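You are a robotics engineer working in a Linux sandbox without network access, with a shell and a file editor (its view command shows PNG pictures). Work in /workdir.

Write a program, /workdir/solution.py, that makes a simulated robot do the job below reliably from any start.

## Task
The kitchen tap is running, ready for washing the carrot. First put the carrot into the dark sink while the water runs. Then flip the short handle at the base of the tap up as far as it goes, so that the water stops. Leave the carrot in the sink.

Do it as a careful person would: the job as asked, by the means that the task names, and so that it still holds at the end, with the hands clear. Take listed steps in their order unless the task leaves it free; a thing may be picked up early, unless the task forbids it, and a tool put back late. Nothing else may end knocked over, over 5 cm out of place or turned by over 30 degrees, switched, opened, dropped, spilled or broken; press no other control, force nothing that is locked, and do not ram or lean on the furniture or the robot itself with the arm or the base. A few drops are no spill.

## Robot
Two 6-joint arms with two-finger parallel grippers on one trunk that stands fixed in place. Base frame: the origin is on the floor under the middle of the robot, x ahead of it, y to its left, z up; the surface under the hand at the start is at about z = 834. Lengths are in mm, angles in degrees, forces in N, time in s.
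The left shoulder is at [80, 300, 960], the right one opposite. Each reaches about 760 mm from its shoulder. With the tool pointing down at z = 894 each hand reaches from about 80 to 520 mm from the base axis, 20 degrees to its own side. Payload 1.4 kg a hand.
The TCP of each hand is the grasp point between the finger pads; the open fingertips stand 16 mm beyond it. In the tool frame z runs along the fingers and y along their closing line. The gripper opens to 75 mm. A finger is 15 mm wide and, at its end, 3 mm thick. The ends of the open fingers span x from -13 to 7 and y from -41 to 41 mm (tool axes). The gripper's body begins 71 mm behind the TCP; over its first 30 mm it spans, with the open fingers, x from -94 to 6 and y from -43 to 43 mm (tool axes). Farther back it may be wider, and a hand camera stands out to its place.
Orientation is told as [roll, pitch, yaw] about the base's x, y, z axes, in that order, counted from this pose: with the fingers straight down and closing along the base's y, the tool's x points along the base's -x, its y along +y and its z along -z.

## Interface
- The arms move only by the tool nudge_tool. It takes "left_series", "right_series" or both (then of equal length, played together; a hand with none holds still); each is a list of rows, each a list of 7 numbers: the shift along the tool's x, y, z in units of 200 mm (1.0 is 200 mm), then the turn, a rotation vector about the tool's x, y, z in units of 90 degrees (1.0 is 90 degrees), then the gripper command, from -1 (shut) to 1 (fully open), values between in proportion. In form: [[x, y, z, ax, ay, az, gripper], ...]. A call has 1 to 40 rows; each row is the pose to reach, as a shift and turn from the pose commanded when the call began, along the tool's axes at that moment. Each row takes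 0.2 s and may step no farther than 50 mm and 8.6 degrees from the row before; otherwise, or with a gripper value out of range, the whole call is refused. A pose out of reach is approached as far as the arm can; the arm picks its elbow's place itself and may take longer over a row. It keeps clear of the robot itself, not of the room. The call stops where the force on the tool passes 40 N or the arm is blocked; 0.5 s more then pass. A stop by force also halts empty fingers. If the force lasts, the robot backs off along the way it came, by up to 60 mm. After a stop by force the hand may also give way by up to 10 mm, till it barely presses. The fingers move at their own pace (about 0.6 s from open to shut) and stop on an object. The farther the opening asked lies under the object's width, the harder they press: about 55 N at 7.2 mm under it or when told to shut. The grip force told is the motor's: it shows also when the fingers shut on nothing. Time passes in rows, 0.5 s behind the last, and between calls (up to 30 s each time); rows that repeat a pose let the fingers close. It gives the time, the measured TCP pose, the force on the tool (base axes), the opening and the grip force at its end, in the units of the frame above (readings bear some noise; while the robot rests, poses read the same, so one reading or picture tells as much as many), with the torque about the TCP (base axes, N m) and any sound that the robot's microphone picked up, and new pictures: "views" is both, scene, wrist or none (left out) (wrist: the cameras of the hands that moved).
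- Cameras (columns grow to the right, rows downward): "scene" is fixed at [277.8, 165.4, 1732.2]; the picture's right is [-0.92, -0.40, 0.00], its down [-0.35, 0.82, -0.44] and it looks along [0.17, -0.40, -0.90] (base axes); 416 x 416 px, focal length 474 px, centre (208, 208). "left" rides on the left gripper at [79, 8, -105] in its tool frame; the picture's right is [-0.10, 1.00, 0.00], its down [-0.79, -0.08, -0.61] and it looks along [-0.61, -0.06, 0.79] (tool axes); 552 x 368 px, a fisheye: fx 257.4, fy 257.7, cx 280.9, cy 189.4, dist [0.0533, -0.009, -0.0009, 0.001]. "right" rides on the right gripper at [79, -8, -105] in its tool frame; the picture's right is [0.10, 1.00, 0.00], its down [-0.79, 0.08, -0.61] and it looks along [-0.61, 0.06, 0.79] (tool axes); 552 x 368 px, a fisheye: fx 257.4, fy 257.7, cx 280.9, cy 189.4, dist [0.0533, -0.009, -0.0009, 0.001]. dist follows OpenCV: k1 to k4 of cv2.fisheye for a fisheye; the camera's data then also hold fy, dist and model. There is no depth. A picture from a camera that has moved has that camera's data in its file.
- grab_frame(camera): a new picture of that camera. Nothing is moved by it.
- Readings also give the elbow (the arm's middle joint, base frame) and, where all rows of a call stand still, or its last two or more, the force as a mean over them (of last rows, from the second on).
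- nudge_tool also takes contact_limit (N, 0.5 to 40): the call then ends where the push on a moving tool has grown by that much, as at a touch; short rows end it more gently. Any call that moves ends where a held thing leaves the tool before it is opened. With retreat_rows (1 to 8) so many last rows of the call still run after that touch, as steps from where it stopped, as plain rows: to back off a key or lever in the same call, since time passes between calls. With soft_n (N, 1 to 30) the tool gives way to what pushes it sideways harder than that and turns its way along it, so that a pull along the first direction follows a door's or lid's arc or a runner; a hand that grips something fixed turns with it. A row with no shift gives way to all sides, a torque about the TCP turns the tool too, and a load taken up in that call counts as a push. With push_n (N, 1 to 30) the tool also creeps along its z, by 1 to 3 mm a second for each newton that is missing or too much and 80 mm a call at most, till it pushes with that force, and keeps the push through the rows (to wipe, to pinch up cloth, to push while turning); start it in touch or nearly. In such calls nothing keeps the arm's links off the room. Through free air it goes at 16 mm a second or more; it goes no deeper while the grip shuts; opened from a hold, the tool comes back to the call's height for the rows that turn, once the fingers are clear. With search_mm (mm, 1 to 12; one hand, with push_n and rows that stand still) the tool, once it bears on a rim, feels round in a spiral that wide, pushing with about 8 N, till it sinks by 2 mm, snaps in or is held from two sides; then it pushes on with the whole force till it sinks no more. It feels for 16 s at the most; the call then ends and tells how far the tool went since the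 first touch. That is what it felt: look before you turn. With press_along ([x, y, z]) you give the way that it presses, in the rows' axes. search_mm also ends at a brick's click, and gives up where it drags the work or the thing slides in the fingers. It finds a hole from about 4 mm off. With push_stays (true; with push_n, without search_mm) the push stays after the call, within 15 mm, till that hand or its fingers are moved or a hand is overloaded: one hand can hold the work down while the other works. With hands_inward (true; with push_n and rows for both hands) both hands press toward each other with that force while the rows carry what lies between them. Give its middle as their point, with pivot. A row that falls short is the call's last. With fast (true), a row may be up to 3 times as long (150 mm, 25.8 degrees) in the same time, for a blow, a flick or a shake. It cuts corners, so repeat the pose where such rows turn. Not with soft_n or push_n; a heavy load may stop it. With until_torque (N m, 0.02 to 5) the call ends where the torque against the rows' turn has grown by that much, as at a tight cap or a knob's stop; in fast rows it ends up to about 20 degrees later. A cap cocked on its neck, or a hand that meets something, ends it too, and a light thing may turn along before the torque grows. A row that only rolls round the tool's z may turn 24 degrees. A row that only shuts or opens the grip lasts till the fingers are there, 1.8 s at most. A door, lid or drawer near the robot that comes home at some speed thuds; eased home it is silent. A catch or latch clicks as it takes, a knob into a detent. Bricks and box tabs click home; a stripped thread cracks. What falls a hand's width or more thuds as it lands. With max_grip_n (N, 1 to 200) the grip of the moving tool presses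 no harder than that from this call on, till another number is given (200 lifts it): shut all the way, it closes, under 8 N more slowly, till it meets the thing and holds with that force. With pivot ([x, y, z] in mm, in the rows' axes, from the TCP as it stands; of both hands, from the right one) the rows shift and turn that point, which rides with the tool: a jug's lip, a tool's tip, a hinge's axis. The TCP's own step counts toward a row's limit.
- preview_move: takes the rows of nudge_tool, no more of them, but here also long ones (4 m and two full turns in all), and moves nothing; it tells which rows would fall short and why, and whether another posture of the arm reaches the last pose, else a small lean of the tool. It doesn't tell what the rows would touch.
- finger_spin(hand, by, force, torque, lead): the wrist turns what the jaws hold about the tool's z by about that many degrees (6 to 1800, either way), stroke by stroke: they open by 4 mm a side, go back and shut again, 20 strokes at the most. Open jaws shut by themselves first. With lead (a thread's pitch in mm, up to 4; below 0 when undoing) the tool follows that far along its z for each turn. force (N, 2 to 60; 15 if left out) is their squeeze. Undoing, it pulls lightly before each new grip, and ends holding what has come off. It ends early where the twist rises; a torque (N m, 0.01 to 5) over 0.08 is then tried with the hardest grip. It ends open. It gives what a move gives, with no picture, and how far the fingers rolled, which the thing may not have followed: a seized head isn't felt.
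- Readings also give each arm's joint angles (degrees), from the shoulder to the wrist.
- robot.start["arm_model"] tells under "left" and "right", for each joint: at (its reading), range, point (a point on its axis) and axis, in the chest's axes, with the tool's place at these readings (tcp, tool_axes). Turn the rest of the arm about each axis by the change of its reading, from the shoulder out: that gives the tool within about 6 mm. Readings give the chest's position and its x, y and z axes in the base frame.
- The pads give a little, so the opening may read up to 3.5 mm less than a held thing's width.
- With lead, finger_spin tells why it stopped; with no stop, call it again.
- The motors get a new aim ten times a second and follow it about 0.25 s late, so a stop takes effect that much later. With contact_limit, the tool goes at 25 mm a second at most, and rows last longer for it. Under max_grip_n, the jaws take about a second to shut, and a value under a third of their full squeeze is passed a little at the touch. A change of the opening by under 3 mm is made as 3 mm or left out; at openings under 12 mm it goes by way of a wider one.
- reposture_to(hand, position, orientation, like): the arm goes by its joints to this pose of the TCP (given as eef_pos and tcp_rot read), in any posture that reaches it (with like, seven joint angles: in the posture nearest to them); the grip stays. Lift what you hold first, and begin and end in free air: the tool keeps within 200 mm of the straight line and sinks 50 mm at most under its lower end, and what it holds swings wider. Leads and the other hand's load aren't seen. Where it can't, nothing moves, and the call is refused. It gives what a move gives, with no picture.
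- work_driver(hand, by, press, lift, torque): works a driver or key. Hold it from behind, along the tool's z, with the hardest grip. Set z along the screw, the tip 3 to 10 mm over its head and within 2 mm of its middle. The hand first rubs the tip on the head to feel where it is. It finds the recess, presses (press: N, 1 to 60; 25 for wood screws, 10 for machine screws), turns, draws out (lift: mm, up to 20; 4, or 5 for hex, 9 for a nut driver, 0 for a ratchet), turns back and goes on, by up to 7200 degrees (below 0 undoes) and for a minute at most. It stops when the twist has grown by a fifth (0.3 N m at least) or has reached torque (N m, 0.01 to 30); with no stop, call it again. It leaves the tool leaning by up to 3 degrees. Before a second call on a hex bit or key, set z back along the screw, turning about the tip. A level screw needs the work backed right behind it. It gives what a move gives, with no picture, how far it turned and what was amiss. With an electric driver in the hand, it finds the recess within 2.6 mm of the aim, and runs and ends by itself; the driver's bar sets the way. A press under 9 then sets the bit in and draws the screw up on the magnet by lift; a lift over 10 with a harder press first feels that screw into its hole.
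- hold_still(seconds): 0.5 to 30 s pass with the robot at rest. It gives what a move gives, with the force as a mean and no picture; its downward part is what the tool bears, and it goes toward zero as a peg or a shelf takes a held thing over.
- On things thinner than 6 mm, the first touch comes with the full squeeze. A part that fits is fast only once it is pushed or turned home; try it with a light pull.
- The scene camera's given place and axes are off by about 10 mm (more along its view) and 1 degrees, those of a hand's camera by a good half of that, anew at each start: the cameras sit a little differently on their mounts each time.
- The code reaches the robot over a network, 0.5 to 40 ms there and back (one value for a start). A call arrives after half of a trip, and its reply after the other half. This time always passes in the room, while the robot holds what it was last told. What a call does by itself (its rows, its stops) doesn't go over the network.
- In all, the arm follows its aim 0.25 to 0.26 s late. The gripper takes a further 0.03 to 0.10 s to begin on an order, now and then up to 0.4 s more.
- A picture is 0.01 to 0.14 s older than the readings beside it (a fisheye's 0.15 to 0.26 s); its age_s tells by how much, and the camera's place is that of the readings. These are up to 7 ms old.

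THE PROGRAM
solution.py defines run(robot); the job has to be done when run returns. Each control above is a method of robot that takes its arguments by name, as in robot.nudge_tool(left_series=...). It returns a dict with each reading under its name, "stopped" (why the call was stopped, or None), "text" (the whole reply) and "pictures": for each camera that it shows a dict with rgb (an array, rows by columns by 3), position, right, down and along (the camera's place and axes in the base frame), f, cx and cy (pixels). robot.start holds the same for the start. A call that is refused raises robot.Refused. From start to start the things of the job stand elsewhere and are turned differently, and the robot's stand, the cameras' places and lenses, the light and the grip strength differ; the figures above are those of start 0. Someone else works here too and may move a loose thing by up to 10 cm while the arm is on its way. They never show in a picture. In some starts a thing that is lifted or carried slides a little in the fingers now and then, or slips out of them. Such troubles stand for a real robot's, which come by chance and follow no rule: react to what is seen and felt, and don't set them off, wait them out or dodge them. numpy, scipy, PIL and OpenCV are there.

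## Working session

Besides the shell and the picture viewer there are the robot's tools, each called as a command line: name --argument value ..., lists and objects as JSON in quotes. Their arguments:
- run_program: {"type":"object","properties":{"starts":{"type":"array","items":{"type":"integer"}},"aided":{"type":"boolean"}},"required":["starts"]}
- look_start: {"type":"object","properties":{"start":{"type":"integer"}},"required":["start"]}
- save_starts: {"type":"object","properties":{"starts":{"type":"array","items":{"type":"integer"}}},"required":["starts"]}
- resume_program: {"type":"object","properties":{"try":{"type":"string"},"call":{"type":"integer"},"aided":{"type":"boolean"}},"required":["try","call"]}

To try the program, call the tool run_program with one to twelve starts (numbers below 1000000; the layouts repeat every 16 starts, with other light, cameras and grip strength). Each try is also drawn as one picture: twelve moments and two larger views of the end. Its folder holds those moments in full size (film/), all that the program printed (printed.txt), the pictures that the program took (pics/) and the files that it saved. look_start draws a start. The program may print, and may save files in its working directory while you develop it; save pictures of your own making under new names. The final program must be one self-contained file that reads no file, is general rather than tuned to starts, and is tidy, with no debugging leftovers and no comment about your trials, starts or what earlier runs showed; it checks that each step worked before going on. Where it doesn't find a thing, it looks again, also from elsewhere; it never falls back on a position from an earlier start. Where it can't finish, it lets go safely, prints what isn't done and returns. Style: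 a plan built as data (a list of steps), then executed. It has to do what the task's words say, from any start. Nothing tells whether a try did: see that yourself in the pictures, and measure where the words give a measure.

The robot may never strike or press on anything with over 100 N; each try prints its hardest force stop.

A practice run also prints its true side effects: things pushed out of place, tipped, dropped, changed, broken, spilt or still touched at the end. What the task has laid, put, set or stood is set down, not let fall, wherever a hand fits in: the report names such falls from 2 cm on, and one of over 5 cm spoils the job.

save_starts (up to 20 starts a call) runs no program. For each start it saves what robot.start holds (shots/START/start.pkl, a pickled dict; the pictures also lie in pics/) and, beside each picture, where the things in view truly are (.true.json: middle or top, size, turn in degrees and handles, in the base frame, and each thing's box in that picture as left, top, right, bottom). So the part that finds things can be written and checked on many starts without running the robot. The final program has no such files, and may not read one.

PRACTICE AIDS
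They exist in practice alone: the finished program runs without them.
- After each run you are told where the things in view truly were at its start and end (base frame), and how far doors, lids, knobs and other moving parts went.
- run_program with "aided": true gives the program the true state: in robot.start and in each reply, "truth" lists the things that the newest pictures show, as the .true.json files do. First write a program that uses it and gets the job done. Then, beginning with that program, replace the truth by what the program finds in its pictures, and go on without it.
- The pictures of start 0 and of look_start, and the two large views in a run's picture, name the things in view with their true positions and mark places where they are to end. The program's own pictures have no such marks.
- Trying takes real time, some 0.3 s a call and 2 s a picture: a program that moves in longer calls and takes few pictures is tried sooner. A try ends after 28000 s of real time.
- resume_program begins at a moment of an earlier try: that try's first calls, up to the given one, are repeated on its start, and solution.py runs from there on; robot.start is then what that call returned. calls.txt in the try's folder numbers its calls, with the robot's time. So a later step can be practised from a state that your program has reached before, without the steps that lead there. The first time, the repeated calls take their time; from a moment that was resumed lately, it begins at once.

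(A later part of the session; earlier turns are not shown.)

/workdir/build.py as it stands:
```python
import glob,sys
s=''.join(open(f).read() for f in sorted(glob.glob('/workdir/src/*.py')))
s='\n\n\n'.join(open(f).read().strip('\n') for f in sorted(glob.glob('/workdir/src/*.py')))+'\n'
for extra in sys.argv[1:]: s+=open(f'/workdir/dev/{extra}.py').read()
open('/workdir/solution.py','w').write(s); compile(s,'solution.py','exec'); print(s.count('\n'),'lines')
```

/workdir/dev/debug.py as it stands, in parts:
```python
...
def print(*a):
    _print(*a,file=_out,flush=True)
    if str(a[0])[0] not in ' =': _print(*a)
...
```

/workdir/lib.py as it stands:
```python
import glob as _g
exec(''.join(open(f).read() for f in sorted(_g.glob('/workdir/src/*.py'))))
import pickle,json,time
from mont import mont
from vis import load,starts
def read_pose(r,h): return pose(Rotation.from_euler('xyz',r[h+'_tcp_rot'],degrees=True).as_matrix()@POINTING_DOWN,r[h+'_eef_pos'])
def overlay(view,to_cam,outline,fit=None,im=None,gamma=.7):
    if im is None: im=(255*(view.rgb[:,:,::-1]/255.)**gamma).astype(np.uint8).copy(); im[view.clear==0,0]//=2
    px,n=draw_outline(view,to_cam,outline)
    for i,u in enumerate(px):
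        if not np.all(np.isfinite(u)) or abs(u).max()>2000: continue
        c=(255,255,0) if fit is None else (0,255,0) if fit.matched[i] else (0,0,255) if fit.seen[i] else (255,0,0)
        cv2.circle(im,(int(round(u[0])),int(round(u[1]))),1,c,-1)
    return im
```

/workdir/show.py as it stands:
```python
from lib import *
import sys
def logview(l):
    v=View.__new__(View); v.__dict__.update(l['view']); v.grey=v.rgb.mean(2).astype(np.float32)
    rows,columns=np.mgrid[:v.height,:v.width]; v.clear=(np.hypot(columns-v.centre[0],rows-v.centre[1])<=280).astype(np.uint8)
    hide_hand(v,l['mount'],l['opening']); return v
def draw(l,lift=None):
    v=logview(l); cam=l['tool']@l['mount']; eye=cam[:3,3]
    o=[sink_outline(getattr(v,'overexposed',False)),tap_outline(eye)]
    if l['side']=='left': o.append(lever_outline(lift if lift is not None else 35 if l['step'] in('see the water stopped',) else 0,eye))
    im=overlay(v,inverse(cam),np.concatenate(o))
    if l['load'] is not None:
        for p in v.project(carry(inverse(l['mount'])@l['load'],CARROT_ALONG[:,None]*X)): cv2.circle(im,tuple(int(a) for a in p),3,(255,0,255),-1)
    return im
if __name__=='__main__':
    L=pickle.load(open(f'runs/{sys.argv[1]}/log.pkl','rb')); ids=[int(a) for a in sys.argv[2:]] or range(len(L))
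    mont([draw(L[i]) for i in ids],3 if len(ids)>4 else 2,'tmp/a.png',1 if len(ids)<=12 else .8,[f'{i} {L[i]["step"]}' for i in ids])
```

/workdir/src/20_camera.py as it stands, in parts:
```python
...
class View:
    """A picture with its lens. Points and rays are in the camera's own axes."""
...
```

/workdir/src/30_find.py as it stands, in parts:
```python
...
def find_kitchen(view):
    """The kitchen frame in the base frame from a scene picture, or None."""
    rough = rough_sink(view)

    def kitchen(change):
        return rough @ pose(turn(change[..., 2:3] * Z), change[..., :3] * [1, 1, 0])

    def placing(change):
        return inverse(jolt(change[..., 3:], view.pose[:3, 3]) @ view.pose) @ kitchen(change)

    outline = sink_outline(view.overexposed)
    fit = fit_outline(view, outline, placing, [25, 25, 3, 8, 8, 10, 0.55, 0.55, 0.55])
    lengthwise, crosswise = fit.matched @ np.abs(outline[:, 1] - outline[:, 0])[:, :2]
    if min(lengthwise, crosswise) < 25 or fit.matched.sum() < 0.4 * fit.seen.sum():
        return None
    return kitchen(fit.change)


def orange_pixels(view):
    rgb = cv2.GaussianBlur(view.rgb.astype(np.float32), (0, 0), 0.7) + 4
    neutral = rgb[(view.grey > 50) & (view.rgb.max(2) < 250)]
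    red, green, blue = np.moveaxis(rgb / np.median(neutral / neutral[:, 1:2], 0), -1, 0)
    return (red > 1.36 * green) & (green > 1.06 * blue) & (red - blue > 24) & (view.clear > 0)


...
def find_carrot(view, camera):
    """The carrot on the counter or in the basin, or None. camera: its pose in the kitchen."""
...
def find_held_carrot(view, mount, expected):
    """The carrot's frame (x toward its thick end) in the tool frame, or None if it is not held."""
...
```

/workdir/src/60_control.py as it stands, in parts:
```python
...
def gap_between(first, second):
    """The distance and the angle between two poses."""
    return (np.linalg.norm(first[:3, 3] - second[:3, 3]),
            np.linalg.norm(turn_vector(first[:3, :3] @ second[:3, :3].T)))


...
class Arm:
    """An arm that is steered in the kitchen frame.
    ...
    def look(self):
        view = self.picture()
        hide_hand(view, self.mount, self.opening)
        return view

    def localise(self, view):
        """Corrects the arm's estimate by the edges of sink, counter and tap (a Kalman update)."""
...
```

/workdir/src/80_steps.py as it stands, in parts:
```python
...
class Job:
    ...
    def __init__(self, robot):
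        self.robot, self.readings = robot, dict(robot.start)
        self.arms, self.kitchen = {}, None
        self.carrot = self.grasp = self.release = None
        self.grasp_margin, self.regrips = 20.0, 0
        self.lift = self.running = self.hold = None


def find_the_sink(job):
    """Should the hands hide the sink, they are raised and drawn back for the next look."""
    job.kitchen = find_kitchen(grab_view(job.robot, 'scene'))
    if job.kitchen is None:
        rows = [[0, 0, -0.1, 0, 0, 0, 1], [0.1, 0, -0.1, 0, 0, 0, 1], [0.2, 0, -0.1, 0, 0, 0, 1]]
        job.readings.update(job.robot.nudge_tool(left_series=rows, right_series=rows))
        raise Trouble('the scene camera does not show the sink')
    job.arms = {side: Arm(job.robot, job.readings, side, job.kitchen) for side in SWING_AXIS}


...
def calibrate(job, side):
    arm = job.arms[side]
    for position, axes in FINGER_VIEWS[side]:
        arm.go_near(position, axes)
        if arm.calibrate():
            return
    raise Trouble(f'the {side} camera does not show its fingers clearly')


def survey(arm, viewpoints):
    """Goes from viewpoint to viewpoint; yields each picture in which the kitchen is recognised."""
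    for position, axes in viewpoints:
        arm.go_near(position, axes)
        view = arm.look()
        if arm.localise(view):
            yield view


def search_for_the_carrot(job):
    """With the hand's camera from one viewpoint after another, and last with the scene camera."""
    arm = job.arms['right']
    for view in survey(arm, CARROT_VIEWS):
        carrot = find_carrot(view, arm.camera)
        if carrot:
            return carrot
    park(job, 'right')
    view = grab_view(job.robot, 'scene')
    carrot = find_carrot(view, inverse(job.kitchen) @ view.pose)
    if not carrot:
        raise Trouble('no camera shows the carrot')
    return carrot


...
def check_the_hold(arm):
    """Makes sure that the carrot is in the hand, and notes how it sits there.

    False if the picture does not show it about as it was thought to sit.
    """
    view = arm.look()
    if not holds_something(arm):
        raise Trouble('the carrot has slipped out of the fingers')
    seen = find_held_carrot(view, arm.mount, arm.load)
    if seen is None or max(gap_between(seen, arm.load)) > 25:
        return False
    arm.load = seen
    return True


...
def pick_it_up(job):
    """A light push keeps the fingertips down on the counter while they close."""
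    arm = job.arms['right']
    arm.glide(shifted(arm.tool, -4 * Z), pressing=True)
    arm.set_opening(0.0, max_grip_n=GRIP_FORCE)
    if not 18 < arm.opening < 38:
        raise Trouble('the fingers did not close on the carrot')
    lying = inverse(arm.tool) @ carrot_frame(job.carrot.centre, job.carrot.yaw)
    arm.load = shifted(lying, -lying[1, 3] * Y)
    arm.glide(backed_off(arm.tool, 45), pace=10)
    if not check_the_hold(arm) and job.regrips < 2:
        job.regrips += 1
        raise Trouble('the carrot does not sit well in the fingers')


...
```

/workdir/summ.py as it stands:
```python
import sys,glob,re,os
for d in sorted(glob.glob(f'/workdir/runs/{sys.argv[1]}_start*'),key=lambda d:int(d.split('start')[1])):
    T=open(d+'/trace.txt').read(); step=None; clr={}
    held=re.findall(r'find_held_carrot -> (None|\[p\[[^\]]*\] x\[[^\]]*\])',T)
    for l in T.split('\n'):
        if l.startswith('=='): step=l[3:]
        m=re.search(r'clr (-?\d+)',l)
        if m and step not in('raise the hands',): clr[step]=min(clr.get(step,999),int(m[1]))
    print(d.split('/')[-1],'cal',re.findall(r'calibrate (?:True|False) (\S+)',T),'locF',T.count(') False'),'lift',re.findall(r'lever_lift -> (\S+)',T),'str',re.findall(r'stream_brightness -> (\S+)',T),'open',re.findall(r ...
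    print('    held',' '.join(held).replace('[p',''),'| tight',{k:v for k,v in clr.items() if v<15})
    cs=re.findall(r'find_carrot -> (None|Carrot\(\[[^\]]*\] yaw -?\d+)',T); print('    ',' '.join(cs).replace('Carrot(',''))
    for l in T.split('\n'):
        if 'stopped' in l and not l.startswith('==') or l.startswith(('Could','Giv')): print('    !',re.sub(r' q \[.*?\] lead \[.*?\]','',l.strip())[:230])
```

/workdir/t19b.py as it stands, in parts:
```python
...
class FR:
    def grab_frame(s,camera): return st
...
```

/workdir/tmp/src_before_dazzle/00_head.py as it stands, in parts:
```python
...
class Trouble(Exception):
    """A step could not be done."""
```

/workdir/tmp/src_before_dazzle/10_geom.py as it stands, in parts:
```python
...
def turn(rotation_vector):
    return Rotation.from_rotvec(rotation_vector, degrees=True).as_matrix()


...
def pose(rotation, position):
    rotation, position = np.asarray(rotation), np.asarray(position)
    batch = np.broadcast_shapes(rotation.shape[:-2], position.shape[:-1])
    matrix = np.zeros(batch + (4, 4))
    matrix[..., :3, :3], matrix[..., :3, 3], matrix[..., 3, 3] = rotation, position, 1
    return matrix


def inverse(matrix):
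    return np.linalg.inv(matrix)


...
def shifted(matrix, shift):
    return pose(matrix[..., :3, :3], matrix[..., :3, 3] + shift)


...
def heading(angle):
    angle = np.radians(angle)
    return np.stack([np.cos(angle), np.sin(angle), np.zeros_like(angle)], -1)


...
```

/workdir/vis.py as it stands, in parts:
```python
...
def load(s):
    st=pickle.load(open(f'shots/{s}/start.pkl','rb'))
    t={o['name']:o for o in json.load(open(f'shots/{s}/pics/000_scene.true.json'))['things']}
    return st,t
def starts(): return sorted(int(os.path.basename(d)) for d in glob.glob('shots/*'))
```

```bash
cd /workdir && python - <<'E'
def sub(p,old,new):
    s=open(p).read(); assert s.count(old)==1,(p,old,s.count(old)); open(p,'w').write(s.replace(old,new))
p='src/30_find.py'
sub(p,'''"""The kitchen frame in the base frame from a scene picture, or None."""''','''"""The kitchen frame in the base frame, and the scene camera's pose in it; or None."""''')
sub(p,"    return kitchen(fit.change)\n","    return kitchen(fit.change), inverse(placing(fit.change))\n")
sub(p,'''def orange_pixels(view):
''','''def orange_pixels(view):
    if view.overexposed:
        return np.zeros(view.grey.shape, bool)
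''')
p='src/80_steps.py'
sub(p,"self.arms, self.kitchen = {}, None","self.arms, self.scene_camera = {}, None")
sub(p,"""    job.kitchen = find_kitchen(grab_view(job.robot, 'scene'))
    if job.kitchen is None:""","""    found = find_kitchen(grab_view(job.robot, 'scene'))
    if not found:""")
sub(p,"""    job.arms = {side: Arm(job.robot, job.readings, side, job.kitchen) for""","""    kitchen, job.scene_camera = found
    job.arms = {side: Arm(job.robot, job.readings, side, kitchen) for""")
sub(p,"""    view = grab_view(job.robot, 'scene')
    carrot = find_carrot(view, inverse(job.kitchen) @ view.pose)
""","""    carrot = find_carrot(grab_view(job.robot, 'scene'), job.scene_camera)
""")
sub(p,"""        view = arm.look()
        arm.localise(view)
        job.carrot, seen_from_here = find_carrot(view, arm.camera), True
""","""        view, seen_from_here = arm.look(), True
        arm.localise(view)
        job.carrot = job.carrot if view.overexposed else find_carrot(view, arm.camera)
""")
sub(p,"""    if seen is None or max(gap_between(seen, arm.load)) > 25:
        return False
""","""    if seen is None or max(gap_between(seen, arm.load)) > 25:
        return view.overexposed
""")
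sub(p,"False if the picture does not show it about as it was thought to sit.","False if a good picture does not show it about as it was thought to sit.")
E
cat > dev/dazzle.py <<'E'

_gv=grab_view
def grab_view(robot,camera):
    pic=dict(robot.grab_frame(camera=camera)['pictures'][camera])
    if camera==DAZZLED:
        g=cv2.bilateralFilter(np.asarray(pic['rgb']).astype(np.float32),5,12,1.5)*5.0
        pic['rgb']=np.clip(g,0,255).astype(np.uint8)
    return View(pic)
DAZZLED='right'
E
cat > t21.py <<'E'
from lib import *
from multiprocessing import Pool
def one(s):
    st,t=load(s); v=View(st['pictures']['scene']); f=find_kitchen(v)
    if not f: return [s,-1,0,0,0,0,0]
    c=find_carrot(v,f[1])
    if not c or 'carrot' not in t: return [s,0,0,0,0,0,0]
    tc=np.array(t['carrot']['centre'][:2])-t['sink']['top'][:2]
    d=c.centre[:2]-tc; h=heading(c.yaw)[:2]
    return [s,1,d@h,d@[-h[1],h[0]],(c.yaw-t['carrot']['yaw']+180)%360-180,c.mismatch,c.share]
if __name__=='__main__':
    with Pool(2) as p: E=np.array(p.map(one,[s for s in starts() if s>=6000]+[1004,1028,1037]))
    np.set_printoptions(suppress=True,precision=2,linewidth=200)
    print([(E[:,1]==k).sum() for k in(-1,0,1)]); G=E[(E[:,1]==1)&(E[:,6]>.8)]; print(len(G),G.mean(0),G.std(0),G.min(0),G.max(0),sep='\n')
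E
OMP_NUM_THREADS=1 python t21.py; python build.py debug dazzle
```

```text
[np.int64(0), np.int64(31), np.int64(92)]
63
[5821.22    1.     28.1     0.96   -0.92    0.1     0.96]
[1073.43    0.      4.07    2.41    0.87    0.04    0.06]
[1004.      1.     10.09   -3.8    -3.46    0.04    0.81]
[6118.      1.     33.94    5.23    0.44    0.21    1.  ]
1479 lines
```

run_program --starts '[0,2,9,13]' --aided true

```text
start 0: the program ran to its end; ended at 92 s after 53 calls; force stops 0; side effects: none; picture: runs/027_start0/film.png
truly, at the start (base frame, mm): carrot middle [456.0, -312.0, 850.0], turned 162.0 degrees; sink top [524.0, -32.0, 661.0], turned -90.0 degrees; kitchen tap lever middle [672.0, -82.0, 883.0], turned to 35.0 degrees (shut 0.0, open 35.0); laundry soap bottle middle [465.0, 308.0, 916.0], turned -80.0 degrees; air freshener pot middle [485.0, 420.0, 990.0], turned -90.0 degrees; sink plug middle [600.0, -200.0, 676.0], turned -90.0 degrees; pothos plant middle [590.0, 438.0, 1116.0], turned -90.0 degrees; kitchen tap spout middle [648.0, -107.0, 1072.0], turned to 0.0 degrees (shut 0.0, open -45.0)
truly, at the end (base frame, mm): carrot middle [456.0, -312.0, 850.0], turned 162.0 degrees; sink top [524.0, -32.0, 661.0], turned -90.0 degrees; kitchen tap lever middle [672.0, -82.0, 883.0], turned to 35.0 degrees (shut 0.0, open 35.0); laundry soap bottle middle [465.0, 308.0, 916.0], turned -80.0 degrees; air freshener pot middle [485.0, 420.0, 990.0], turned -90.0 degrees; pothos plant middle [590.0, 438.0, 1116.0], turned -90.0 degrees
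truly, parts that move: kitchen tap lever turns from 0 (shut) to 35 (open) degrees: 35 at the start, 35 to 35 on the way, 35 at the end; kitchen tap spout turns from 0 (shut) to -45 (open) degrees: 0 at the start, 0 to 0 on the way, 0 at the end
Could not calibrate the right camera: the right camera does not show its fingers clearly.
Could not calibrate the right camera: the right camera does not show its fingers clearly.
Could not calibrate the right camera: the right camera does not show its fingers clearly.
Could not calibrate the right camera: the right camera does not show its fingers clearly.
Could not calibrate the right camera: the right camera does not show its fingers clearly.
Giving up. Not done: calibrate the right camera, find the carrot, line up with the carrot, reach down to it, pick it up, carry it into the sink, set it down, see it in the sink, draw the right arm back, calibrate the left camera, look at the tap, reach under the lever, lift the lever, see the water stopped, draw the left arm back again.

start 2: the program ran to its end; ended at 219 s after 115 calls; force stops 0; side effects: none; picture: runs/027_start2/film.png
truly, at the start (base frame, mm): carrot middle [402.0, -237.0, 850.0], turned -36.0 degrees; sink top [574.0, 118.0, 661.0], turned -90.0 degrees; kitchen tap lever middle [722.0, 68.0, 883.0], turned to 35.0 degrees (shut 0.0, open 35.0); laundry soap bottle middle [515.0, 458.0, 916.0], turned -80.0 degrees; sink plug middle [650.0, -50.0, 676.0], turned -90.0 degrees; middle fridge door middle [359.0, -604.0, 834.0], turned to 0.0 degrees (shut 0.0, open 92.0); pothos plant middle [640.0, 588.0, 1116.0], turned -90.0 degrees; kitchen tap spout middle [698.0, 43.0, 1072.0], turned to 0.0 degrees (shut 0.0, open -45.0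); left sink cabinet door middle [329.0, 331.0, 448.0], turned to 0.0 degrees (shut 0.0, open 90.0)
truly, at the end (base frame, mm): carrot middle [548.0, 76.0, 677.0], turned 102.0 degrees; sink top [574.0, 118.0, 661.0], turned -90.0 degrees; kitchen tap lever middle [728.0, 73.0, 903.0], turned to 0.0 degrees (shut 0.0, open 35.0); laundry soap bottle middle [515.0, 458.0, 916.0], turned -80.0 degrees; air freshener pot middle [535.0, 570.0, 990.0], turned -90.0 degrees; middle fridge door middle [359.0, -604.0, 834.0], turned to 0.0 degrees (shut 0.0, open 92.0)
truly, parts that move: kitchen tap lever turns from 0 (shut) to 35 (open) degrees: 35 at the start, -0 to 35 on the way, 0 at the end; middle fridge door turns from 0 (shut) to 92 (open) degrees: 0 at the start, 0 to 0 on the way, 0 at the end; kitchen tap spout turns from 0 (shut) to -45 (open) degrees: 0 at the start, 0 to 0 on the way, 0 at the end; left sink cabinet door turns from 0 (shut) to 90 (open) degrees: 0 at the start, 0 to 0 on the way, 0 at the end
The carrot lies in the sink and the tap is shut.

start 9: the program ran to its end; ended at 160 s after 89 calls; force stops 0; side effects: none; picture: runs/027_start9/film.png
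truly, at the start (base frame, mm): carrot middle [531.0, -257.0, 850.0], turned 159.0 degrees; sink top [574.0, 118.0, 661.0], turned -90.0 degrees; kitchen tap lever middle [722.0, 68.0, 883.0], turned to 35.0 degrees (shut 0.0, open 35.0); laundry soap bottle middle [515.0, 458.0, 916.0], turned -80.0 degrees; air freshener pot middle [535.0, 570.0, 990.0], turned -90.0 degrees; sink plug middle [650.0, -50.0, 676.0], turned -90.0 degrees; middle fridge door middle [359.0, -604.0, 834.0], turned to 0.0 degrees (shut 0.0, open 92.0); pothos plant middle [640.0, 588.0, 1116.0], turned -90.0 degrees; kitchen tap spout middle [698.0, 43.0, 1072.0], turned to 0.0 degrees (shut 0.0, open -45.0); left sink cabinet door middle [329.0, 331.0, 448.0], turned to 0.0 degrees (shut 0.0, open 90.0)
truly, at the end (base frame, mm): carrot middle [597.0, 128.0, 675.0], turned -100.0 degrees; sink top [574.0, 118.0, 661.0], turned -90.0 degrees; kitchen tap lever middle [728.0, 73.0, 903.0], turned to 0.0 degrees (shut 0.0, open 35.0); laundry soap bottle middle [515.0, 458.0, 916.0], turned -80.0 degrees; air freshener pot middle [535.0, 570.0, 990.0], turned -90.0 degrees; middle fridge door middle [359.0, -604.0, 834.0], turned to 0.0 degrees (shut 0.0, open 92.0)
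truly, parts that move: kitchen tap lever turns from 0 (shut) to 35 (open) degrees: 35 at the start, -0 to 35 on the way, 0 at the end; middle fridge door turns from 0 (shut) to 92 (open) degrees: 0 at the start, 0 to 0 on the way, 0 at the end; kitchen tap spout turns from 0 (shut) to -45 (open) degrees: 0 at the start, 0 to 0 on the way, 0 at the end; left sink cabinet door turns from 0 (shut) to 90 (open) degrees: 0 at the start, 0 to 0 on the way, 0 at the end; right sink cabinet door turns from 0 (shut) to 90 (open) degrees: 0 at the start, 0 to 0 on the way, 0 at the end; chiller drawer slides from 0 (shut) to 271 (open) mm: 0 at the start, 0 to 0 on the way, 0 at the end
The carrot lies in the sink and the tap is shut.

start 13: the program ran to its end; ended at 173 s after 96 calls; force stops 0; side effects: none; picture: runs/027_start13/film.png
truly, at the start (base frame, mm): carrot middle [541.0, -247.0, 851.0], turned -86.0 degrees; sink top [524.0, 68.0, 661.0], turned -90.0 degrees; kitchen tap lever middle [672.0, 18.0, 883.0], turned to 35.0 degrees (shut 0.0, open 35.0); laundry soap bottle middle [465.0, 408.0, 916.0], turned -80.0 degrees; air freshener pot middle [485.0, 520.0, 990.0], turned -90.0 degrees; middle fridge door middle [309.0, -654.0, 834.0], turned to 0.0 degrees (shut 0.0, open 92.0); pothos plant middle [590.0, 538.0, 1116.0], turned -90.0 degrees; sink plug middle [600.0, -100.0, 676.0], turned -90.0 degrees; kitchen tap spout middle [648.0, -7.0, 1072.0], turned to 0.0 degrees (shut 0.0, open -45.0)
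truly, at the end (base frame, mm): carrot middle [468.0, 17.0, 677.0], turned 93.0 degrees; sink top [524.0, 68.0, 661.0], turned -90.0 degrees; kitchen tap lever middle [678.0, 23.0, 903.0], turned to 0.0 degrees (shut 0.0, open 35.0); laundry soap bottle middle [465.0, 408.0, 916.0], turned -80.0 degrees; air freshener pot middle [485.0, 520.0, 990.0], turned -90.0 degrees; middle fridge door middle [309.0, -654.0, 834.0], turned to 0.0 degrees (shut 0.0, open 92.0)
truly, parts that move: kitchen tap lever turns from 0 (shut) to 35 (open) degrees: 35 at the start, -0 to 35 on the way, 0 at the end; middle fridge door turns from 0 (shut) to 92 (open) degrees: 0 at the start, 0 to 0 on the way, 0 at the end; kitchen tap spout turns from 0 (shut) to -45 (open) degrees: 0 at the start, 0 to 0 on the way, 0 at the end
The carrot lies in the sink and the tap is shut.
```

```bash
cd /workdir && python - <<'E'
def sub(p,old,new):
    s=open(p).read(); assert s.count(old)==1,(p,old,s.count(old)); open(p,'w').write(s.replace(old,new))
sub('src/80_steps.py',"""    raise Trouble(f'the {side} camera does not show its fingers clearly')
""","""    print(f'The {side} camera does not show its fingers clearly; its given place has to do.')
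""")
E
python build.py debug dazzle; python summ.py 027 | cut -c1-330; sed -n '/line up with/,/carry it/p' runs/017_start2002/trace.txt | cut -c1-190; python show.py 017_start2002 2 3 4 5 6
```

```text
1479 lines
027_start0 cal ['0.14', '0.03', '0.35', '0.03', '0.03', '0.35', '0.03', '0.01', '0.33', '0.03', '0.03', '0.36', '0.16', '0.03', '0.35'] locF 0 lift [] str [] open []
    held  | tight {}
     
    ! Could not calibrate the right camera: the right camera does not show its fingers clearly.
    ! Could not calibrate the right camera: the right camera does not show its fingers clearly.
    ! Could not calibrate the right camera: the right camera does not show its fingers clearly.
    ! Could not calibrate the right camera: the right camera does not show its fingers clearly.
    ! Could not calibrate the right camera: the right camera does not show its fingers clearly.
    ! Giving up. Not done: calibrate the right camera, find the carrot, line up with the carrot, reach down to it, pick it up, carry it into the sink, set it down, see it in the sink, draw the right arm back, calibrate the left camera, 
027_start2 cal ['0.03', '0.03', '0.76', '0.86'] locF 0 lift ['1.00', '36.00'] str ['1.11', '0.00'] open ['58', '58']
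    held None [-63.2 1.8 -2.5] x[9.3 -2.2 -2.9] | tight {'lift the lever': 13}
     None None None None [-146.2 -369.6 848.3] yaw -36 None None None None None None [-29.1 -15.9 675.3] yaw 101
027_start9 cal ['0.69', '0.88'] locF 0 lift ['0.00', '35.50'] str ['0.98', '0.00'] open ['58', '58']
    held None None | tight {}
     None None None None [-60.0 -365.1 848.3] yaw 158 [19.8 1.4 675.3] yaw -94
027_start13 cal ['0.00', '0.25', '0.81', '0.86'] locF 0 lift ['0.50', '36.00'] str ['1.12', '0.02'] open ['58', '58']
    held None [-23.0 -1.0 4.2] x[-5.7 -0.3 8.2] | tight {'lift the lever': 13}
     None None None None None [21.2 -333.9 848.3] yaw -87 [-53.7 -24.1 675.3] yaw 92
== line up with the carrot
    choose_grasp -> [p[-155.9 -364.2 851.4] x[6.2 -6.8 3.8] z[2.5 -2.9 -9.2]] 58.00
      r t21 n1 at [-185.3 -277.9 1005.2] q [23.0 14.0 83.0 67.0 7.0 20.0] lead [-0.2 -0.5 -0.3 0.1 0.0 -0.3] F [2.0 1.0 0.0] w 58.0 clr 84  
      r t28 n23 at [-172.6 -347.3 905.6] q [27.0 13.0 115.0 47.0 22.0 -106.0] lead [-0.4 0.5 0.3 -0.4 -0.5 -0.7] F [0.0 2.0 2.0] w 58.0 clr 37  
    localise #2 True 49 59 chi 0.5 [0.2 0.4 0.4] off [0.3 -0.1 -0.2 -1.9 1.4 -2.0]
    find_carrot -> Carrot([-146.0 -371.4 848.3] yaw -36 m0.07 s1.00)
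    choose_grasp -> [p[-150.1 -368.0 851.3] x[6.1 -6.7 4.1] z[2.8 -3.1 -9.1]] 58.00
      r t33 n1 at [-167.8 -348.3 907.0] q [27.0 13.0 116.0 45.0 23.0 -106.0] lead [-0.3 0.2 0.6 -0.8 0.5 -0.6] F [-1.0 0.0 0.0] w 58.0 clr 38  
== reach down to it
      r t35 n4 at [-156.9 -363.3 867.4] q [24.0 18.0 120.0 35.0 23.0 -109.0] lead [-0.3 0.5 0.4 -0.5 -0.4 -0.6] F [-0.0 -1.0 3.0] w 58.0 clr 24 {'contact_limit': 25} 
      r t36 n2 at [-150.6 -367.7 852.6] q [23.0 20.0 120.0 31.0 23.0 -111.0] lead [-0.5 0.6 0.5 -1.0 -0.7 -0.6] F [-2.0 2.0 3.0] w 57.8 clr 20 {'contact_limit': 25} 
== pick it up
      r t37 n1 at [-150.6 -367.7 852.4] q [23.0 20.0 120.0 31.0 23.0 -111.0] lead [-0.5 1.1 0.8 -1.7 -0.8 -0.7] F [-2.0 2.0 6.0] w 57.8 clr 21  
      r t38 n1 at [-148.5 -368.6 852.4] q [23.0 20.0 121.0 30.0 24.0 -111.0] lead [-0.4 1.0 0.6 -0.8 -1.2 -0.6] F [1.0 0.0 4.0] w 25.8 clr 20 {'max_grip_n': 45.0} 
      r t40 n7 at [-163.2 -354.1 891.3] q [26.0 14.0 118.0 41.0 24.0 -108.0] lead [0.3 -0.5 -0.8 0.3 0.6 0.5] F [-0.0 -1.0 -2.0] w 25.7 clr 34  
    find_held_carrot -> [p[6.9 3.1 10.3] x[9.7 -1.5 -2.1] z[-2.1 0.2 -9.8]]
Could not pick it up: the carrot does not sit well in the fingers.
      r t42 n2 at [-160.2 -352.2 891.7] q [26.0 15.0 118.0 40.0 24.0 -108.0] lead [0.2 0.2 0.1 -0.4 0.6 0.3] F [2.0 -1.0 1.0] w 25.7 clr 35  
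      r t43 n2 at [-162.3 -353.3 886.0] q [26.0 15.0 118.0 39.0 24.0 -108.0] lead [0.1 0.3 0.1 -0.2 0.5 0.0] F [-1.0 -1.0 -0.0] w 25.7 clr 34  
      r t44 n2 at [-163.8 -353.8 879.4] q [27.0 16.0 119.0 38.0 24.0 -108.0] lead [-0.0 0.5 -0.1 0.0 0.3 -0.3] F [-1.0 -1.0 0.0] w 25.7 clr 34  
      r t45 n2 at [-162.7 -354.0 873.7] q [26.0 17.0 119.0 37.0 24.0 -108.0] lead [-0.0 0.4 0.3 -0.6 0.3 -0.0] F [-0.0 0.0 1.0] w 25.7 clr 35  
      r t46 n2 at [-164.1 -354.2 866.4] q [26.0 17.0 121.0 35.0 24.0 -108.0] lead [-0.1 0.6 0.1 -0.5 0.3 0.2] F [-1.0 0.0 1.0] w 25.7 clr 34  
      r t47 n2 at [-162.4 -354.0 859.9] q [26.0 18.0 121.0 34.0 24.0 -108.0] lead [-0.0 0.4 0.4 -0.9 0.2 0.1] F [-1.0 -0.0 1.0] w 25.7 clr 34  
      r t48 n2 at [-163.1 -354.1 852.5] q [26.0 19.0 122.0 32.0 24.0 -108.0] lead [0.0 0.4 0.3 -0.7 0.2 0.0] F [-0.0 0.0 1.0] w 25.7 clr 34  
      r t49 n2 at [-161.3 -354.2 852.4] q [26.0 19.0 122.0 31.0 24.0 -108.0] lead [0.0 1.3 0.6 -1.1 -0.2 -0.1] F [-0.0 1.0 6.0] w 25.7 clr 34  
      r t50 n2 at [-160.7 -354.5 852.2] q [27.0 20.0 122.0 30.0 25.0 -108.0] lead [-0.3 1.9 0.8 -1.3 -1.6 -0.1] F [-1.0 -1.0 8.0] w 25.7 clr 36  
      r t51 n3 at [-160.6 -354.2 852.8] q [27.0 20.0 122.0 30.0 25.0 -108.0] lead [-0.1 0.1 -0.1 0.1 -0.2 -0.1] F [1.0 1.0 1.0] w 25.7 clr 37  
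      r t52 n1 at [-159.5 -354.0 853.0] q [27.0 20.0 122.0 30.0 25.0 -108.0] lead [-0.0 0.1 -0.0 0.4 -0.1 0.1] F [0.0 1.0 0.0] w 49.7 clr 36  
      r t54 n7 at [-177.8 -334.4 906.8] q [31.0 12.0 117.0 44.0 25.0 -103.0] lead [0.5 -0.3 -0.6 0.4 0.6 0.8] F [1.0 0.0 -3.0] w 49.7 clr 47  
      r t54 n1 at [-177.8 -334.4 906.8] q [31.0 12.0 117.0 44.0 25.0 -103.0] lead [0.5 -0.3 -0.6 0.4 0.6 0.8] F [0.0 -1.0 -2.0] w 49.7 clr 47  
== find the carrot
      r t61 n25 at [-190.6 -279.7 999.3] q [22.0 15.0 83.0 69.0 5.0 21.0] lead [-0.3 0.5 -0.5 0.2 -0.2 0.4] F [-6.0 -2.0 -4.0] w 49.7 clr 81  
    localise #4 True 169 187 chi 0.4 [0.2 -0.2 -0.1] off [0.2 -0.1 -0.1 -2.0 1.4 -2.0]
    find_carrot -> Carrot([-157.5 -360.1 848.3] yaw -45 m0.05 s1.00)
== line up with the carrot
    choose_grasp -> [p[-161.1 -356.4 851.4] x[6.2 -7.2 3.2] z[2.0 -2.5 -9.5]] 58.00
      r t66 n1 at [-190.4 -280.3 999.3] q [22.0 15.0 82.0 69.0 6.0 21.0] lead [-0.2 0.4 -0.3 -0.0 -0.3 0.4] F [-4.0 -0.0 -2.0] w 57.7 clr 81  
      r t72 n23 at [-174.0 -341.4 908.1] q [27.0 13.0 112.0 51.0 18.0 -105.0] lead [-0.3 -0.6 0.5 -0.5 -0.2 -0.5] F [4.0 6.0 -0.0] w 57.7 clr 34  
    localise #5 True 53 61 chi 0.3 [-0.0 0.1 0.1] off [0.2 -0.1 -0.1 -2.0 1.4 -2.1]
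    find_carrot -> Carrot([-155.8 -360.7 848.3] yaw -46 m0.05 s1.00)
    choose_grasp -> [p[-159.3 -357.0 851.3] x[6.2 -7.1 3.2] z[2.1 -2.5 -9.5]] 58.00
      r t77 n1 at [-172.7 -341.3 908.0] q [27.0 13.0 112.0 50.0 18.0 -105.0] lead [-0.2 -0.2 0.4 -0.5 0.2 -0.6] F [1.0 1.0 1.0] w 57.7 clr 35  
== reach down to it
      r t80 n4 at [-165.0 -353.3 866.3] q [24.0 18.0 117.0 40.0 18.0 -107.0] lead [-0.3 0.5 0.1 -0.0 -0.2 -0.5] F [-1.0 1.0 1.0] w 57.7 clr 23 {'contact_limit': 25} 
      r t81 n2 at [-159.7 -357.5 852.6] q [23.0 20.0 118.0 36.0 18.0 -109.0] lead [-0.2 0.8 0.0 -0.2 -0.2 -0.4] F [-1.0 1.0 2.0] w 57.7 clr 19 {'contact_limit': 25} 
== pick it up
      r t82 n1 at [-159.6 -357.5 852.4] q [23.0 20.0 118.0 36.0 18.0 -109.0] lead [-0.3 1.3 0.2 -0.9 -0.3 -0.4] F [0.0 2.0 5.0] w 57.8 clr 19  
      r t82 n1 at [-159.3 -357.8 852.4] q [23.0 20.0 118.0 36.0 18.0 -109.0] lead [-0.2 1.2 0.4 -1.0 -0.4 -0.5] F [-2.0 1.0 5.0] w 25.9 clr 19 {'max_grip_n': 45.0} 
      r t84 n6 at [-170.6 -346.7 894.3] q [26.0 15.0 114.0 47.0 18.0 -106.0] lead [0.3 -0.5 -0.6 0.0 0.4 0.5] F [1.0 -1.0 -3.0] w 25.9 clr 30  
    find_held_carrot -> [p[2.8 0.8 4.8] x[9.9 -0.4 1.5] z[1.5 0.1 -9.9]]
== carry it into the sink
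```

View /workdir/tmp/a.png

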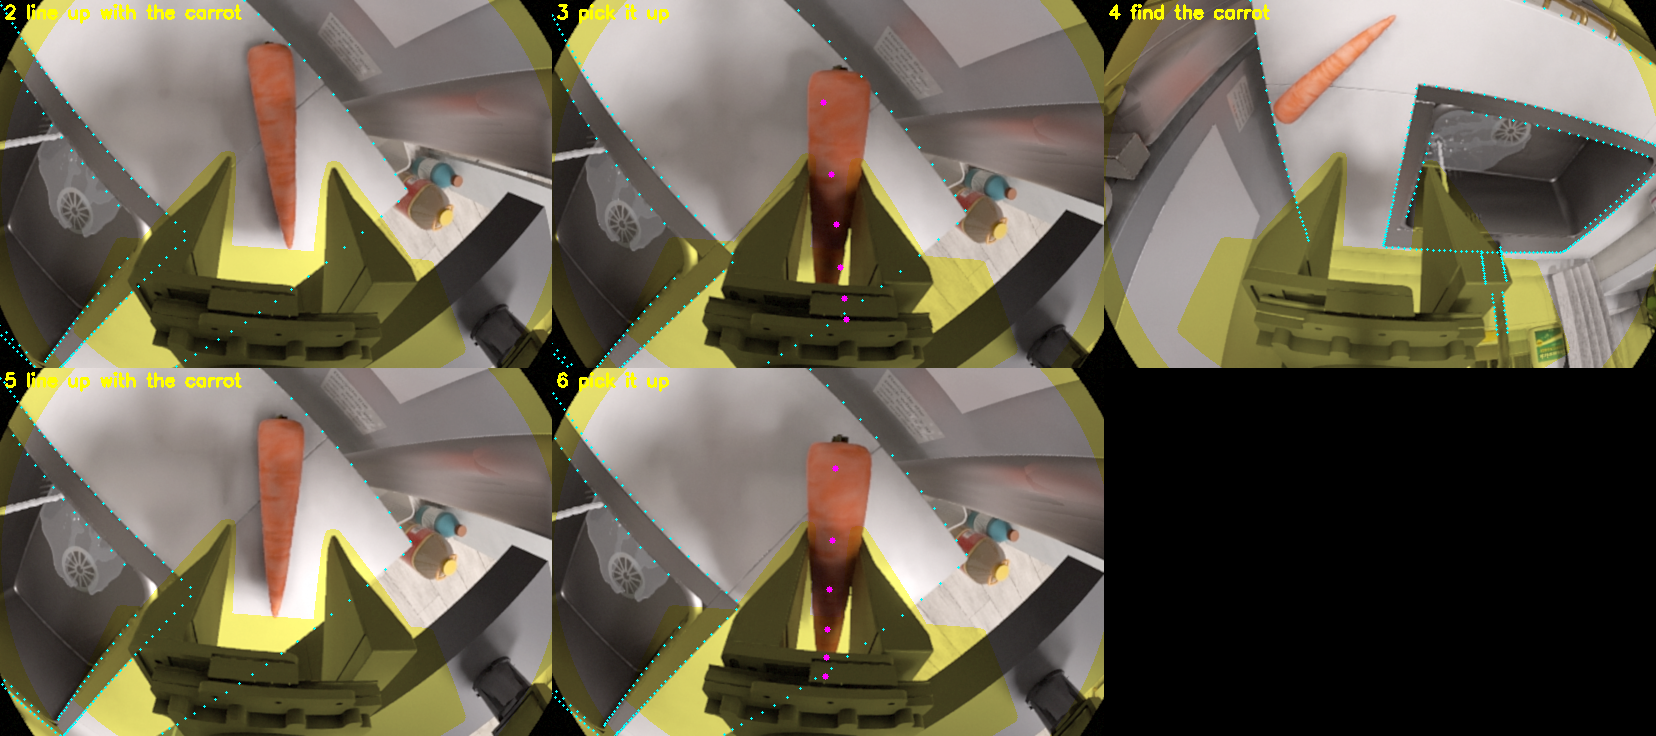

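```bash
cd /workdir && python - <<'E'
def sub(p,old,new):
    s=open(p).read(); assert s.count(old)==1,(p,old,s.count(old)); open(p,'w').write(s.replace(old,new))
sub('src/80_steps.py',"""    arm.load = shifted(lying, -lying[1, 3] * Y)
""","""    squared_up = turn(-np.degrees(np.arctan(lying[1, 0] / lying[0, 0])) * Z)
    arm.load = pose(squared_up @ lying[:3, :3], lying[:3, 3] * [1, 0, 1])
""")
sub('src/80_steps.py','''"""A light push keeps the fingertips down on the counter while they close."""''','''"""A light push keeps the fingertips down while they close and square the carrot up."""''')
sub('show.py',"v.__dict__.update(l['view']);","v.overexposed=False; v.__dict__.update(l['view']);")
E
cat > t22.py <<'E'
from show import *
import glob
np.set_printoptions(suppress=True,precision=1,linewidth=200)
for d in sorted(glob.glob('runs/017*/log.pkl')+glob.glob('runs/012*/log.pkl')):
    for l in pickle.load(open(d,'rb')):
        if l['step']!='pick it up' or l['load'] is None: continue
        ly=l['load']; sk=np.degrees(np.arctan(ly[1,0]/ly[0,0])); e=pose(turn(-sk*Z)@ly[:3,:3],ly[:3,3]*[1,0,1]); v=logview(l)
        out=[]
        for ex in (ly,e):
            s=find_held_carrot(v,l['mount'],ex); out.append(np.array(gap_between(s,ex)) if s is not None else None)
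        print(d[5:19],'skew %.0f'%sk,out,e[:3,0]*10,s[:3,0]*10,(s-e)[:3,3])
E
python t22.py
```

```text
017_start2000/ skew 0 [array([1.5, 6.2]), array([2.4, 5.3])] [10.  -0.  -0.7] [ 9.9 -0.7 -1.3] [ 1.2  0.4 -2. ]
017_start2002/ skew -12 [array([ 7.9, 33.6]), array([2.8, 7.2])] [ 9.3 -0.   3.6] [ 9.7 -0.2  2.4] [ 2.7  0.2 -0. ]
017_start2002/ skew -3 [array([0.9, 6.6]), array([1.2, 8.6])] [9.7 0.  2.6] [ 9.9 -0.4  1.2] [-0.8  0.8  0.4]
017_start2003/ skew -5 [array([2.2, 5.7]), array([1.1, 7.8])] [9.1 0.  4.1] [ 9.6 -0.5  2.9] [ 1.   0.4 -0.1]
017_start2004/ skew -0 [array([4.6, 1.7]), array([6.1, 1.3])] [-10.   -0.   -0.2] [-10.    0.2  -0.3] [ 6.  -1.   0.6]
017_start2005/ skew 0 [array([2.1, 1.9]), array([2.3, 0.4])] [-10.   -0.   -0.7] [-10.   -0.1  -0.7] [2.2 0.1 0.7]
017_start2008/ skew -3 [array([2.5, 6.2]), array([3. , 7.1])] [-9.8  0.   2. ] [-10.    0.3   0.8] [ 2.9 -0.8 -0.5]
017_start2010/ skew 2 [array([2.1, 0.3]), array([2.6, 1.9])] [10.   0.  -0.9] [10.   0.3 -0.9] [ 2.5 -0.4 -0.3]
017_start2011/ skew 1 [array([2. , 2.1]), array([2.1, 1.7])] [ 9.9  0.  -1.6] [ 9.8 -0.2 -1.9] [ 2.   0.4 -0.6]
017_start2014/ skew 0 [array([0.8, 3.2]), array([1.1, 2.9])] [-10.    0.   -0.6] [-10.   -0.1  -0.1] [-0.4  0.4  1. ]
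017_start2015/ skew 2 [array([6.5, 4.9]), array([5.4, 1.7])] [-9.9  0.   1.3] [-9.9 -0.3  1.2] [ 5.2  0.7 -1.2]
017_start2017/ skew -16 [array([4.4, 9.7]), array([2.9, 4. ])] [10.  -0.   0.8] [10.  -0.5  0.3] [ 2.8 -0.5  0.1]
017_start2023/ skew 14 [array([ 6.8, 15.1]), array([3.2, 2.4])] [-10.   -0.   -0.1] [-10.   -0.4  -0.3] [3.2 0.  0.4]
```

```bash
cd /workdir && python build.py debug dazzle
```

```text
1480 lines
```

run_program --starts '[0,7,12]' --aided true

```text
start 0: the program ran to its end; ended at 221 s after 114 calls; force stops 0; side effects: none; picture: runs/028_start0/film.png
truly, at the start (base frame, mm): carrot middle [456.0, -312.0, 850.0], turned 162.0 degrees; sink top [524.0, -32.0, 661.0], turned -90.0 degrees; kitchen tap lever middle [672.0, -82.0, 883.0], turned to 35.0 degrees (shut 0.0, open 35.0); laundry soap bottle middle [465.0, 308.0, 916.0], turned -80.0 degrees; air freshener pot middle [485.0, 420.0, 990.0], turned -90.0 degrees; sink plug middle [600.0, -200.0, 676.0], turned -90.0 degrees; pothos plant middle [590.0, 438.0, 1116.0], turned -90.0 degrees; kitchen tap spout middle [648.0, -107.0, 1072.0], turned to 0.0 degrees (shut 0.0, open -45.0)
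truly, at the end (base frame, mm): carrot middle [474.0, -119.0, 676.0], turned 96.0 degrees; sink top [524.0, -32.0, 661.0], turned -90.0 degrees; kitchen tap lever middle [678.0, -77.0, 903.0], turned to 0.0 degrees (shut 0.0, open 35.0); laundry soap bottle middle [465.0, 308.0, 916.0], turned -80.0 degrees; air freshener pot middle [485.0, 420.0, 990.0], turned -90.0 degrees; pothos plant middle [590.0, 438.0, 1116.0], turned -90.0 degrees
truly, parts that move: kitchen tap lever turns from 0 (shut) to 35 (open) degrees: 35 at the start, -0 to 35 on the way, 0 at the end; kitchen tap spout turns from 0 (shut) to -45 (open) degrees: 0 at the start, 0 to 0 on the way, 0 at the end; middle fridge door turns from 0 (shut) to 92 (open) degrees: 0 at the start, 0 to 0 on the way, 0 at the end; microwave start button slides from 0 (shut) to 3 (open) mm: -0 at the start, -0 to -0 on the way, -0 at the end; microwave time dial turns from 0 (shut) to 300 (open) degrees: 0 at the start, 0 to 0 on the way, 0 at the end; right sink cabinet door turns from 0 (shut) to 90 (open) degrees: 0 at the start, 0 to 0 on the way, 0 at the end; left sink cabinet door turns from 0 (shut) to 90 (open) degrees: 0 at the start, 0 to 0 on the way, 0 at the end; microwave stop button slides from 0 (shut) to 3 (open) mm: -0 at the start, -0 to -0 on the way, -0 at the end
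The right camera does not show its fingers clearly; its given place has to do.
The carrot lies in the sink and the tap is shut.

start 7: the program ran to its end; ended at 216 s after 114 calls; force stops 0; side effects: none; picture: runs/028_start7/film.png
truly, at the start (base frame, mm): carrot middle [443.0, -375.0, 850.0], turned -13.0 degrees; sink top [524.0, 18.0, 661.0], turned -90.0 degrees; kitchen tap lever middle [672.0, -32.0, 883.0], turned to 35.0 degrees (shut 0.0, open 35.0); laundry soap bottle middle [465.0, 358.0, 916.0], turned -80.0 degrees; air freshener pot middle [485.0, 470.0, 990.0], turned -90.0 degrees; sink plug middle [600.0, -150.0, 676.0], turned -90.0 degrees; pothos plant middle [590.0, 488.0, 1116.0], turned -90.0 degrees; kitchen tap spout middle [648.0, -57.0, 1072.0], turned to 0.0 degrees (shut 0.0, open -45.0); middle fridge door middle [309.0, -704.0, 834.0], turned to 0.0 degrees (shut 0.0, open 92.0); chiller drawer middle [493.0, -689.0, 750.0], slid to 0.0 (shut 0.0, open 271.0); left sink cabinet door middle [279.0, 231.0, 448.0], turned to 0.0 degrees (shut 0.0, open 90.0)
truly, at the end (base frame, mm): carrot middle [502.0, -79.0, 677.0], turned 66.0 degrees; sink top [524.0, 18.0, 661.0], turned -90.0 degrees; kitchen tap lever middle [678.0, -27.0, 903.0], turned to 0.0 degrees (shut 0.0, open 35.0); laundry soap bottle middle [465.0, 358.0, 916.0], turned -80.0 degrees; air freshener pot middle [485.0, 470.0, 990.0], turned -90.0 degrees; pothos plant middle [590.0, 488.0, 1116.0], turned -90.0 degrees
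truly, parts that move: kitchen tap lever turns from 0 (shut) to 35 (open) degrees: 35 at the start, -0 to 35 on the way, 0 at the end; kitchen tap spout turns from 0 (shut) to -45 (open) degrees: 0 at the start, 0 to 0 on the way, 0 at the end; middle fridge door turns from 0 (shut) to 92 (open) degrees: 0 at the start, 0 to 0 on the way, 0 at the end; chiller drawer slides from 0 (shut) to 271 (open) mm: 0 at the start, 0 to 0 on the way, 0 at the end; left sink cabinet door turns from 0 (shut) to 90 (open) degrees: 0 at the start, 0 to 0 on the way, 0 at the end; microwave time dial turns from 0 (shut) to 300 (open) degrees: 0 at the start, 0 to 0 on the way, 0 at the end; right sink cabinet door turns from 0 (shut) to 90 (open) degrees: 0 at the start, 0 to 0 on the way, 0 at the end
The right camera does not show its fingers clearly; its given place has to do.
The carrot lies in the sink and the tap is shut.

start 12: the program ran to its end; ended at 222 s after 116 calls; force stops 0; side effects: none; picture: runs/028_start12/film.png
truly, at the start (base frame, mm): carrot middle [509.0, -223.0, 850.0], turned -25.0 degrees; sink top [574.0, 118.0, 661.0], turned -90.0 degrees; kitchen tap lever middle [722.0, 68.0, 883.0], turned to 35.0 degrees (shut 0.0, open 35.0); laundry soap bottle middle [515.0, 458.0, 916.0], turned -80.0 degrees; air freshener pot middle [535.0, 570.0, 990.0], turned -90.0 degrees; sink plug middle [650.0, -50.0, 676.0], turned -90.0 degrees; middle fridge door middle [359.0, -604.0, 834.0], turned to 0.0 degrees (shut 0.0, open 92.0); pothos plant middle [640.0, 588.0, 1116.0], turned -90.0 degrees; kitchen tap spout middle [698.0, 43.0, 1072.0], turned to 0.0 degrees (shut 0.0, open -45.0); left sink cabinet door middle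 [329.0, 331.0, 448.0], turned to 0.0 degrees (shut 0.0, open 90.0)
truly, at the end (base frame, mm): carrot middle [545.0, 102.0, 677.0], turned 85.0 degrees; sink top [574.0, 118.0, 661.0], turned -90.0 degrees; kitchen tap lever middle [728.0, 73.0, 903.0], turned to 0.0 degrees (shut 0.0, open 35.0); laundry soap bottle middle [515.0, 458.0, 916.0], turned -80.0 degrees; air freshener pot middle [535.0, 570.0, 990.0], turned -90.0 degrees; middle fridge door middle [359.0, -604.0, 834.0], turned to 0.0 degrees (shut 0.0, open 92.0)
truly, parts that move: kitchen tap lever turns from 0 (shut) to 35 (open) degrees: 35 at the start, -0 to 35 on the way, 0 at the end; middle fridge door turns from 0 (shut) to 92 (open) degrees: 0 at the start, 0 to 0 on the way, 0 at the end; kitchen tap spout turns from 0 (shut) to -45 (open) degrees: 0 at the start, 0 to 0 on the way, 0 at the end; left sink cabinet door turns from 0 (shut) to 90 (open) degrees: 0 at the start, 0 to 0 on the way, 0 at the end; chiller drawer slides from 0 (shut) to 271 (open) mm: 0 at the start, 0 to 0 on the way, 0 at the end
The carrot lies in the sink and the tap is shut.
```

```bash
cd /workdir && python build.py debug
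```

```text
1471 lines
```

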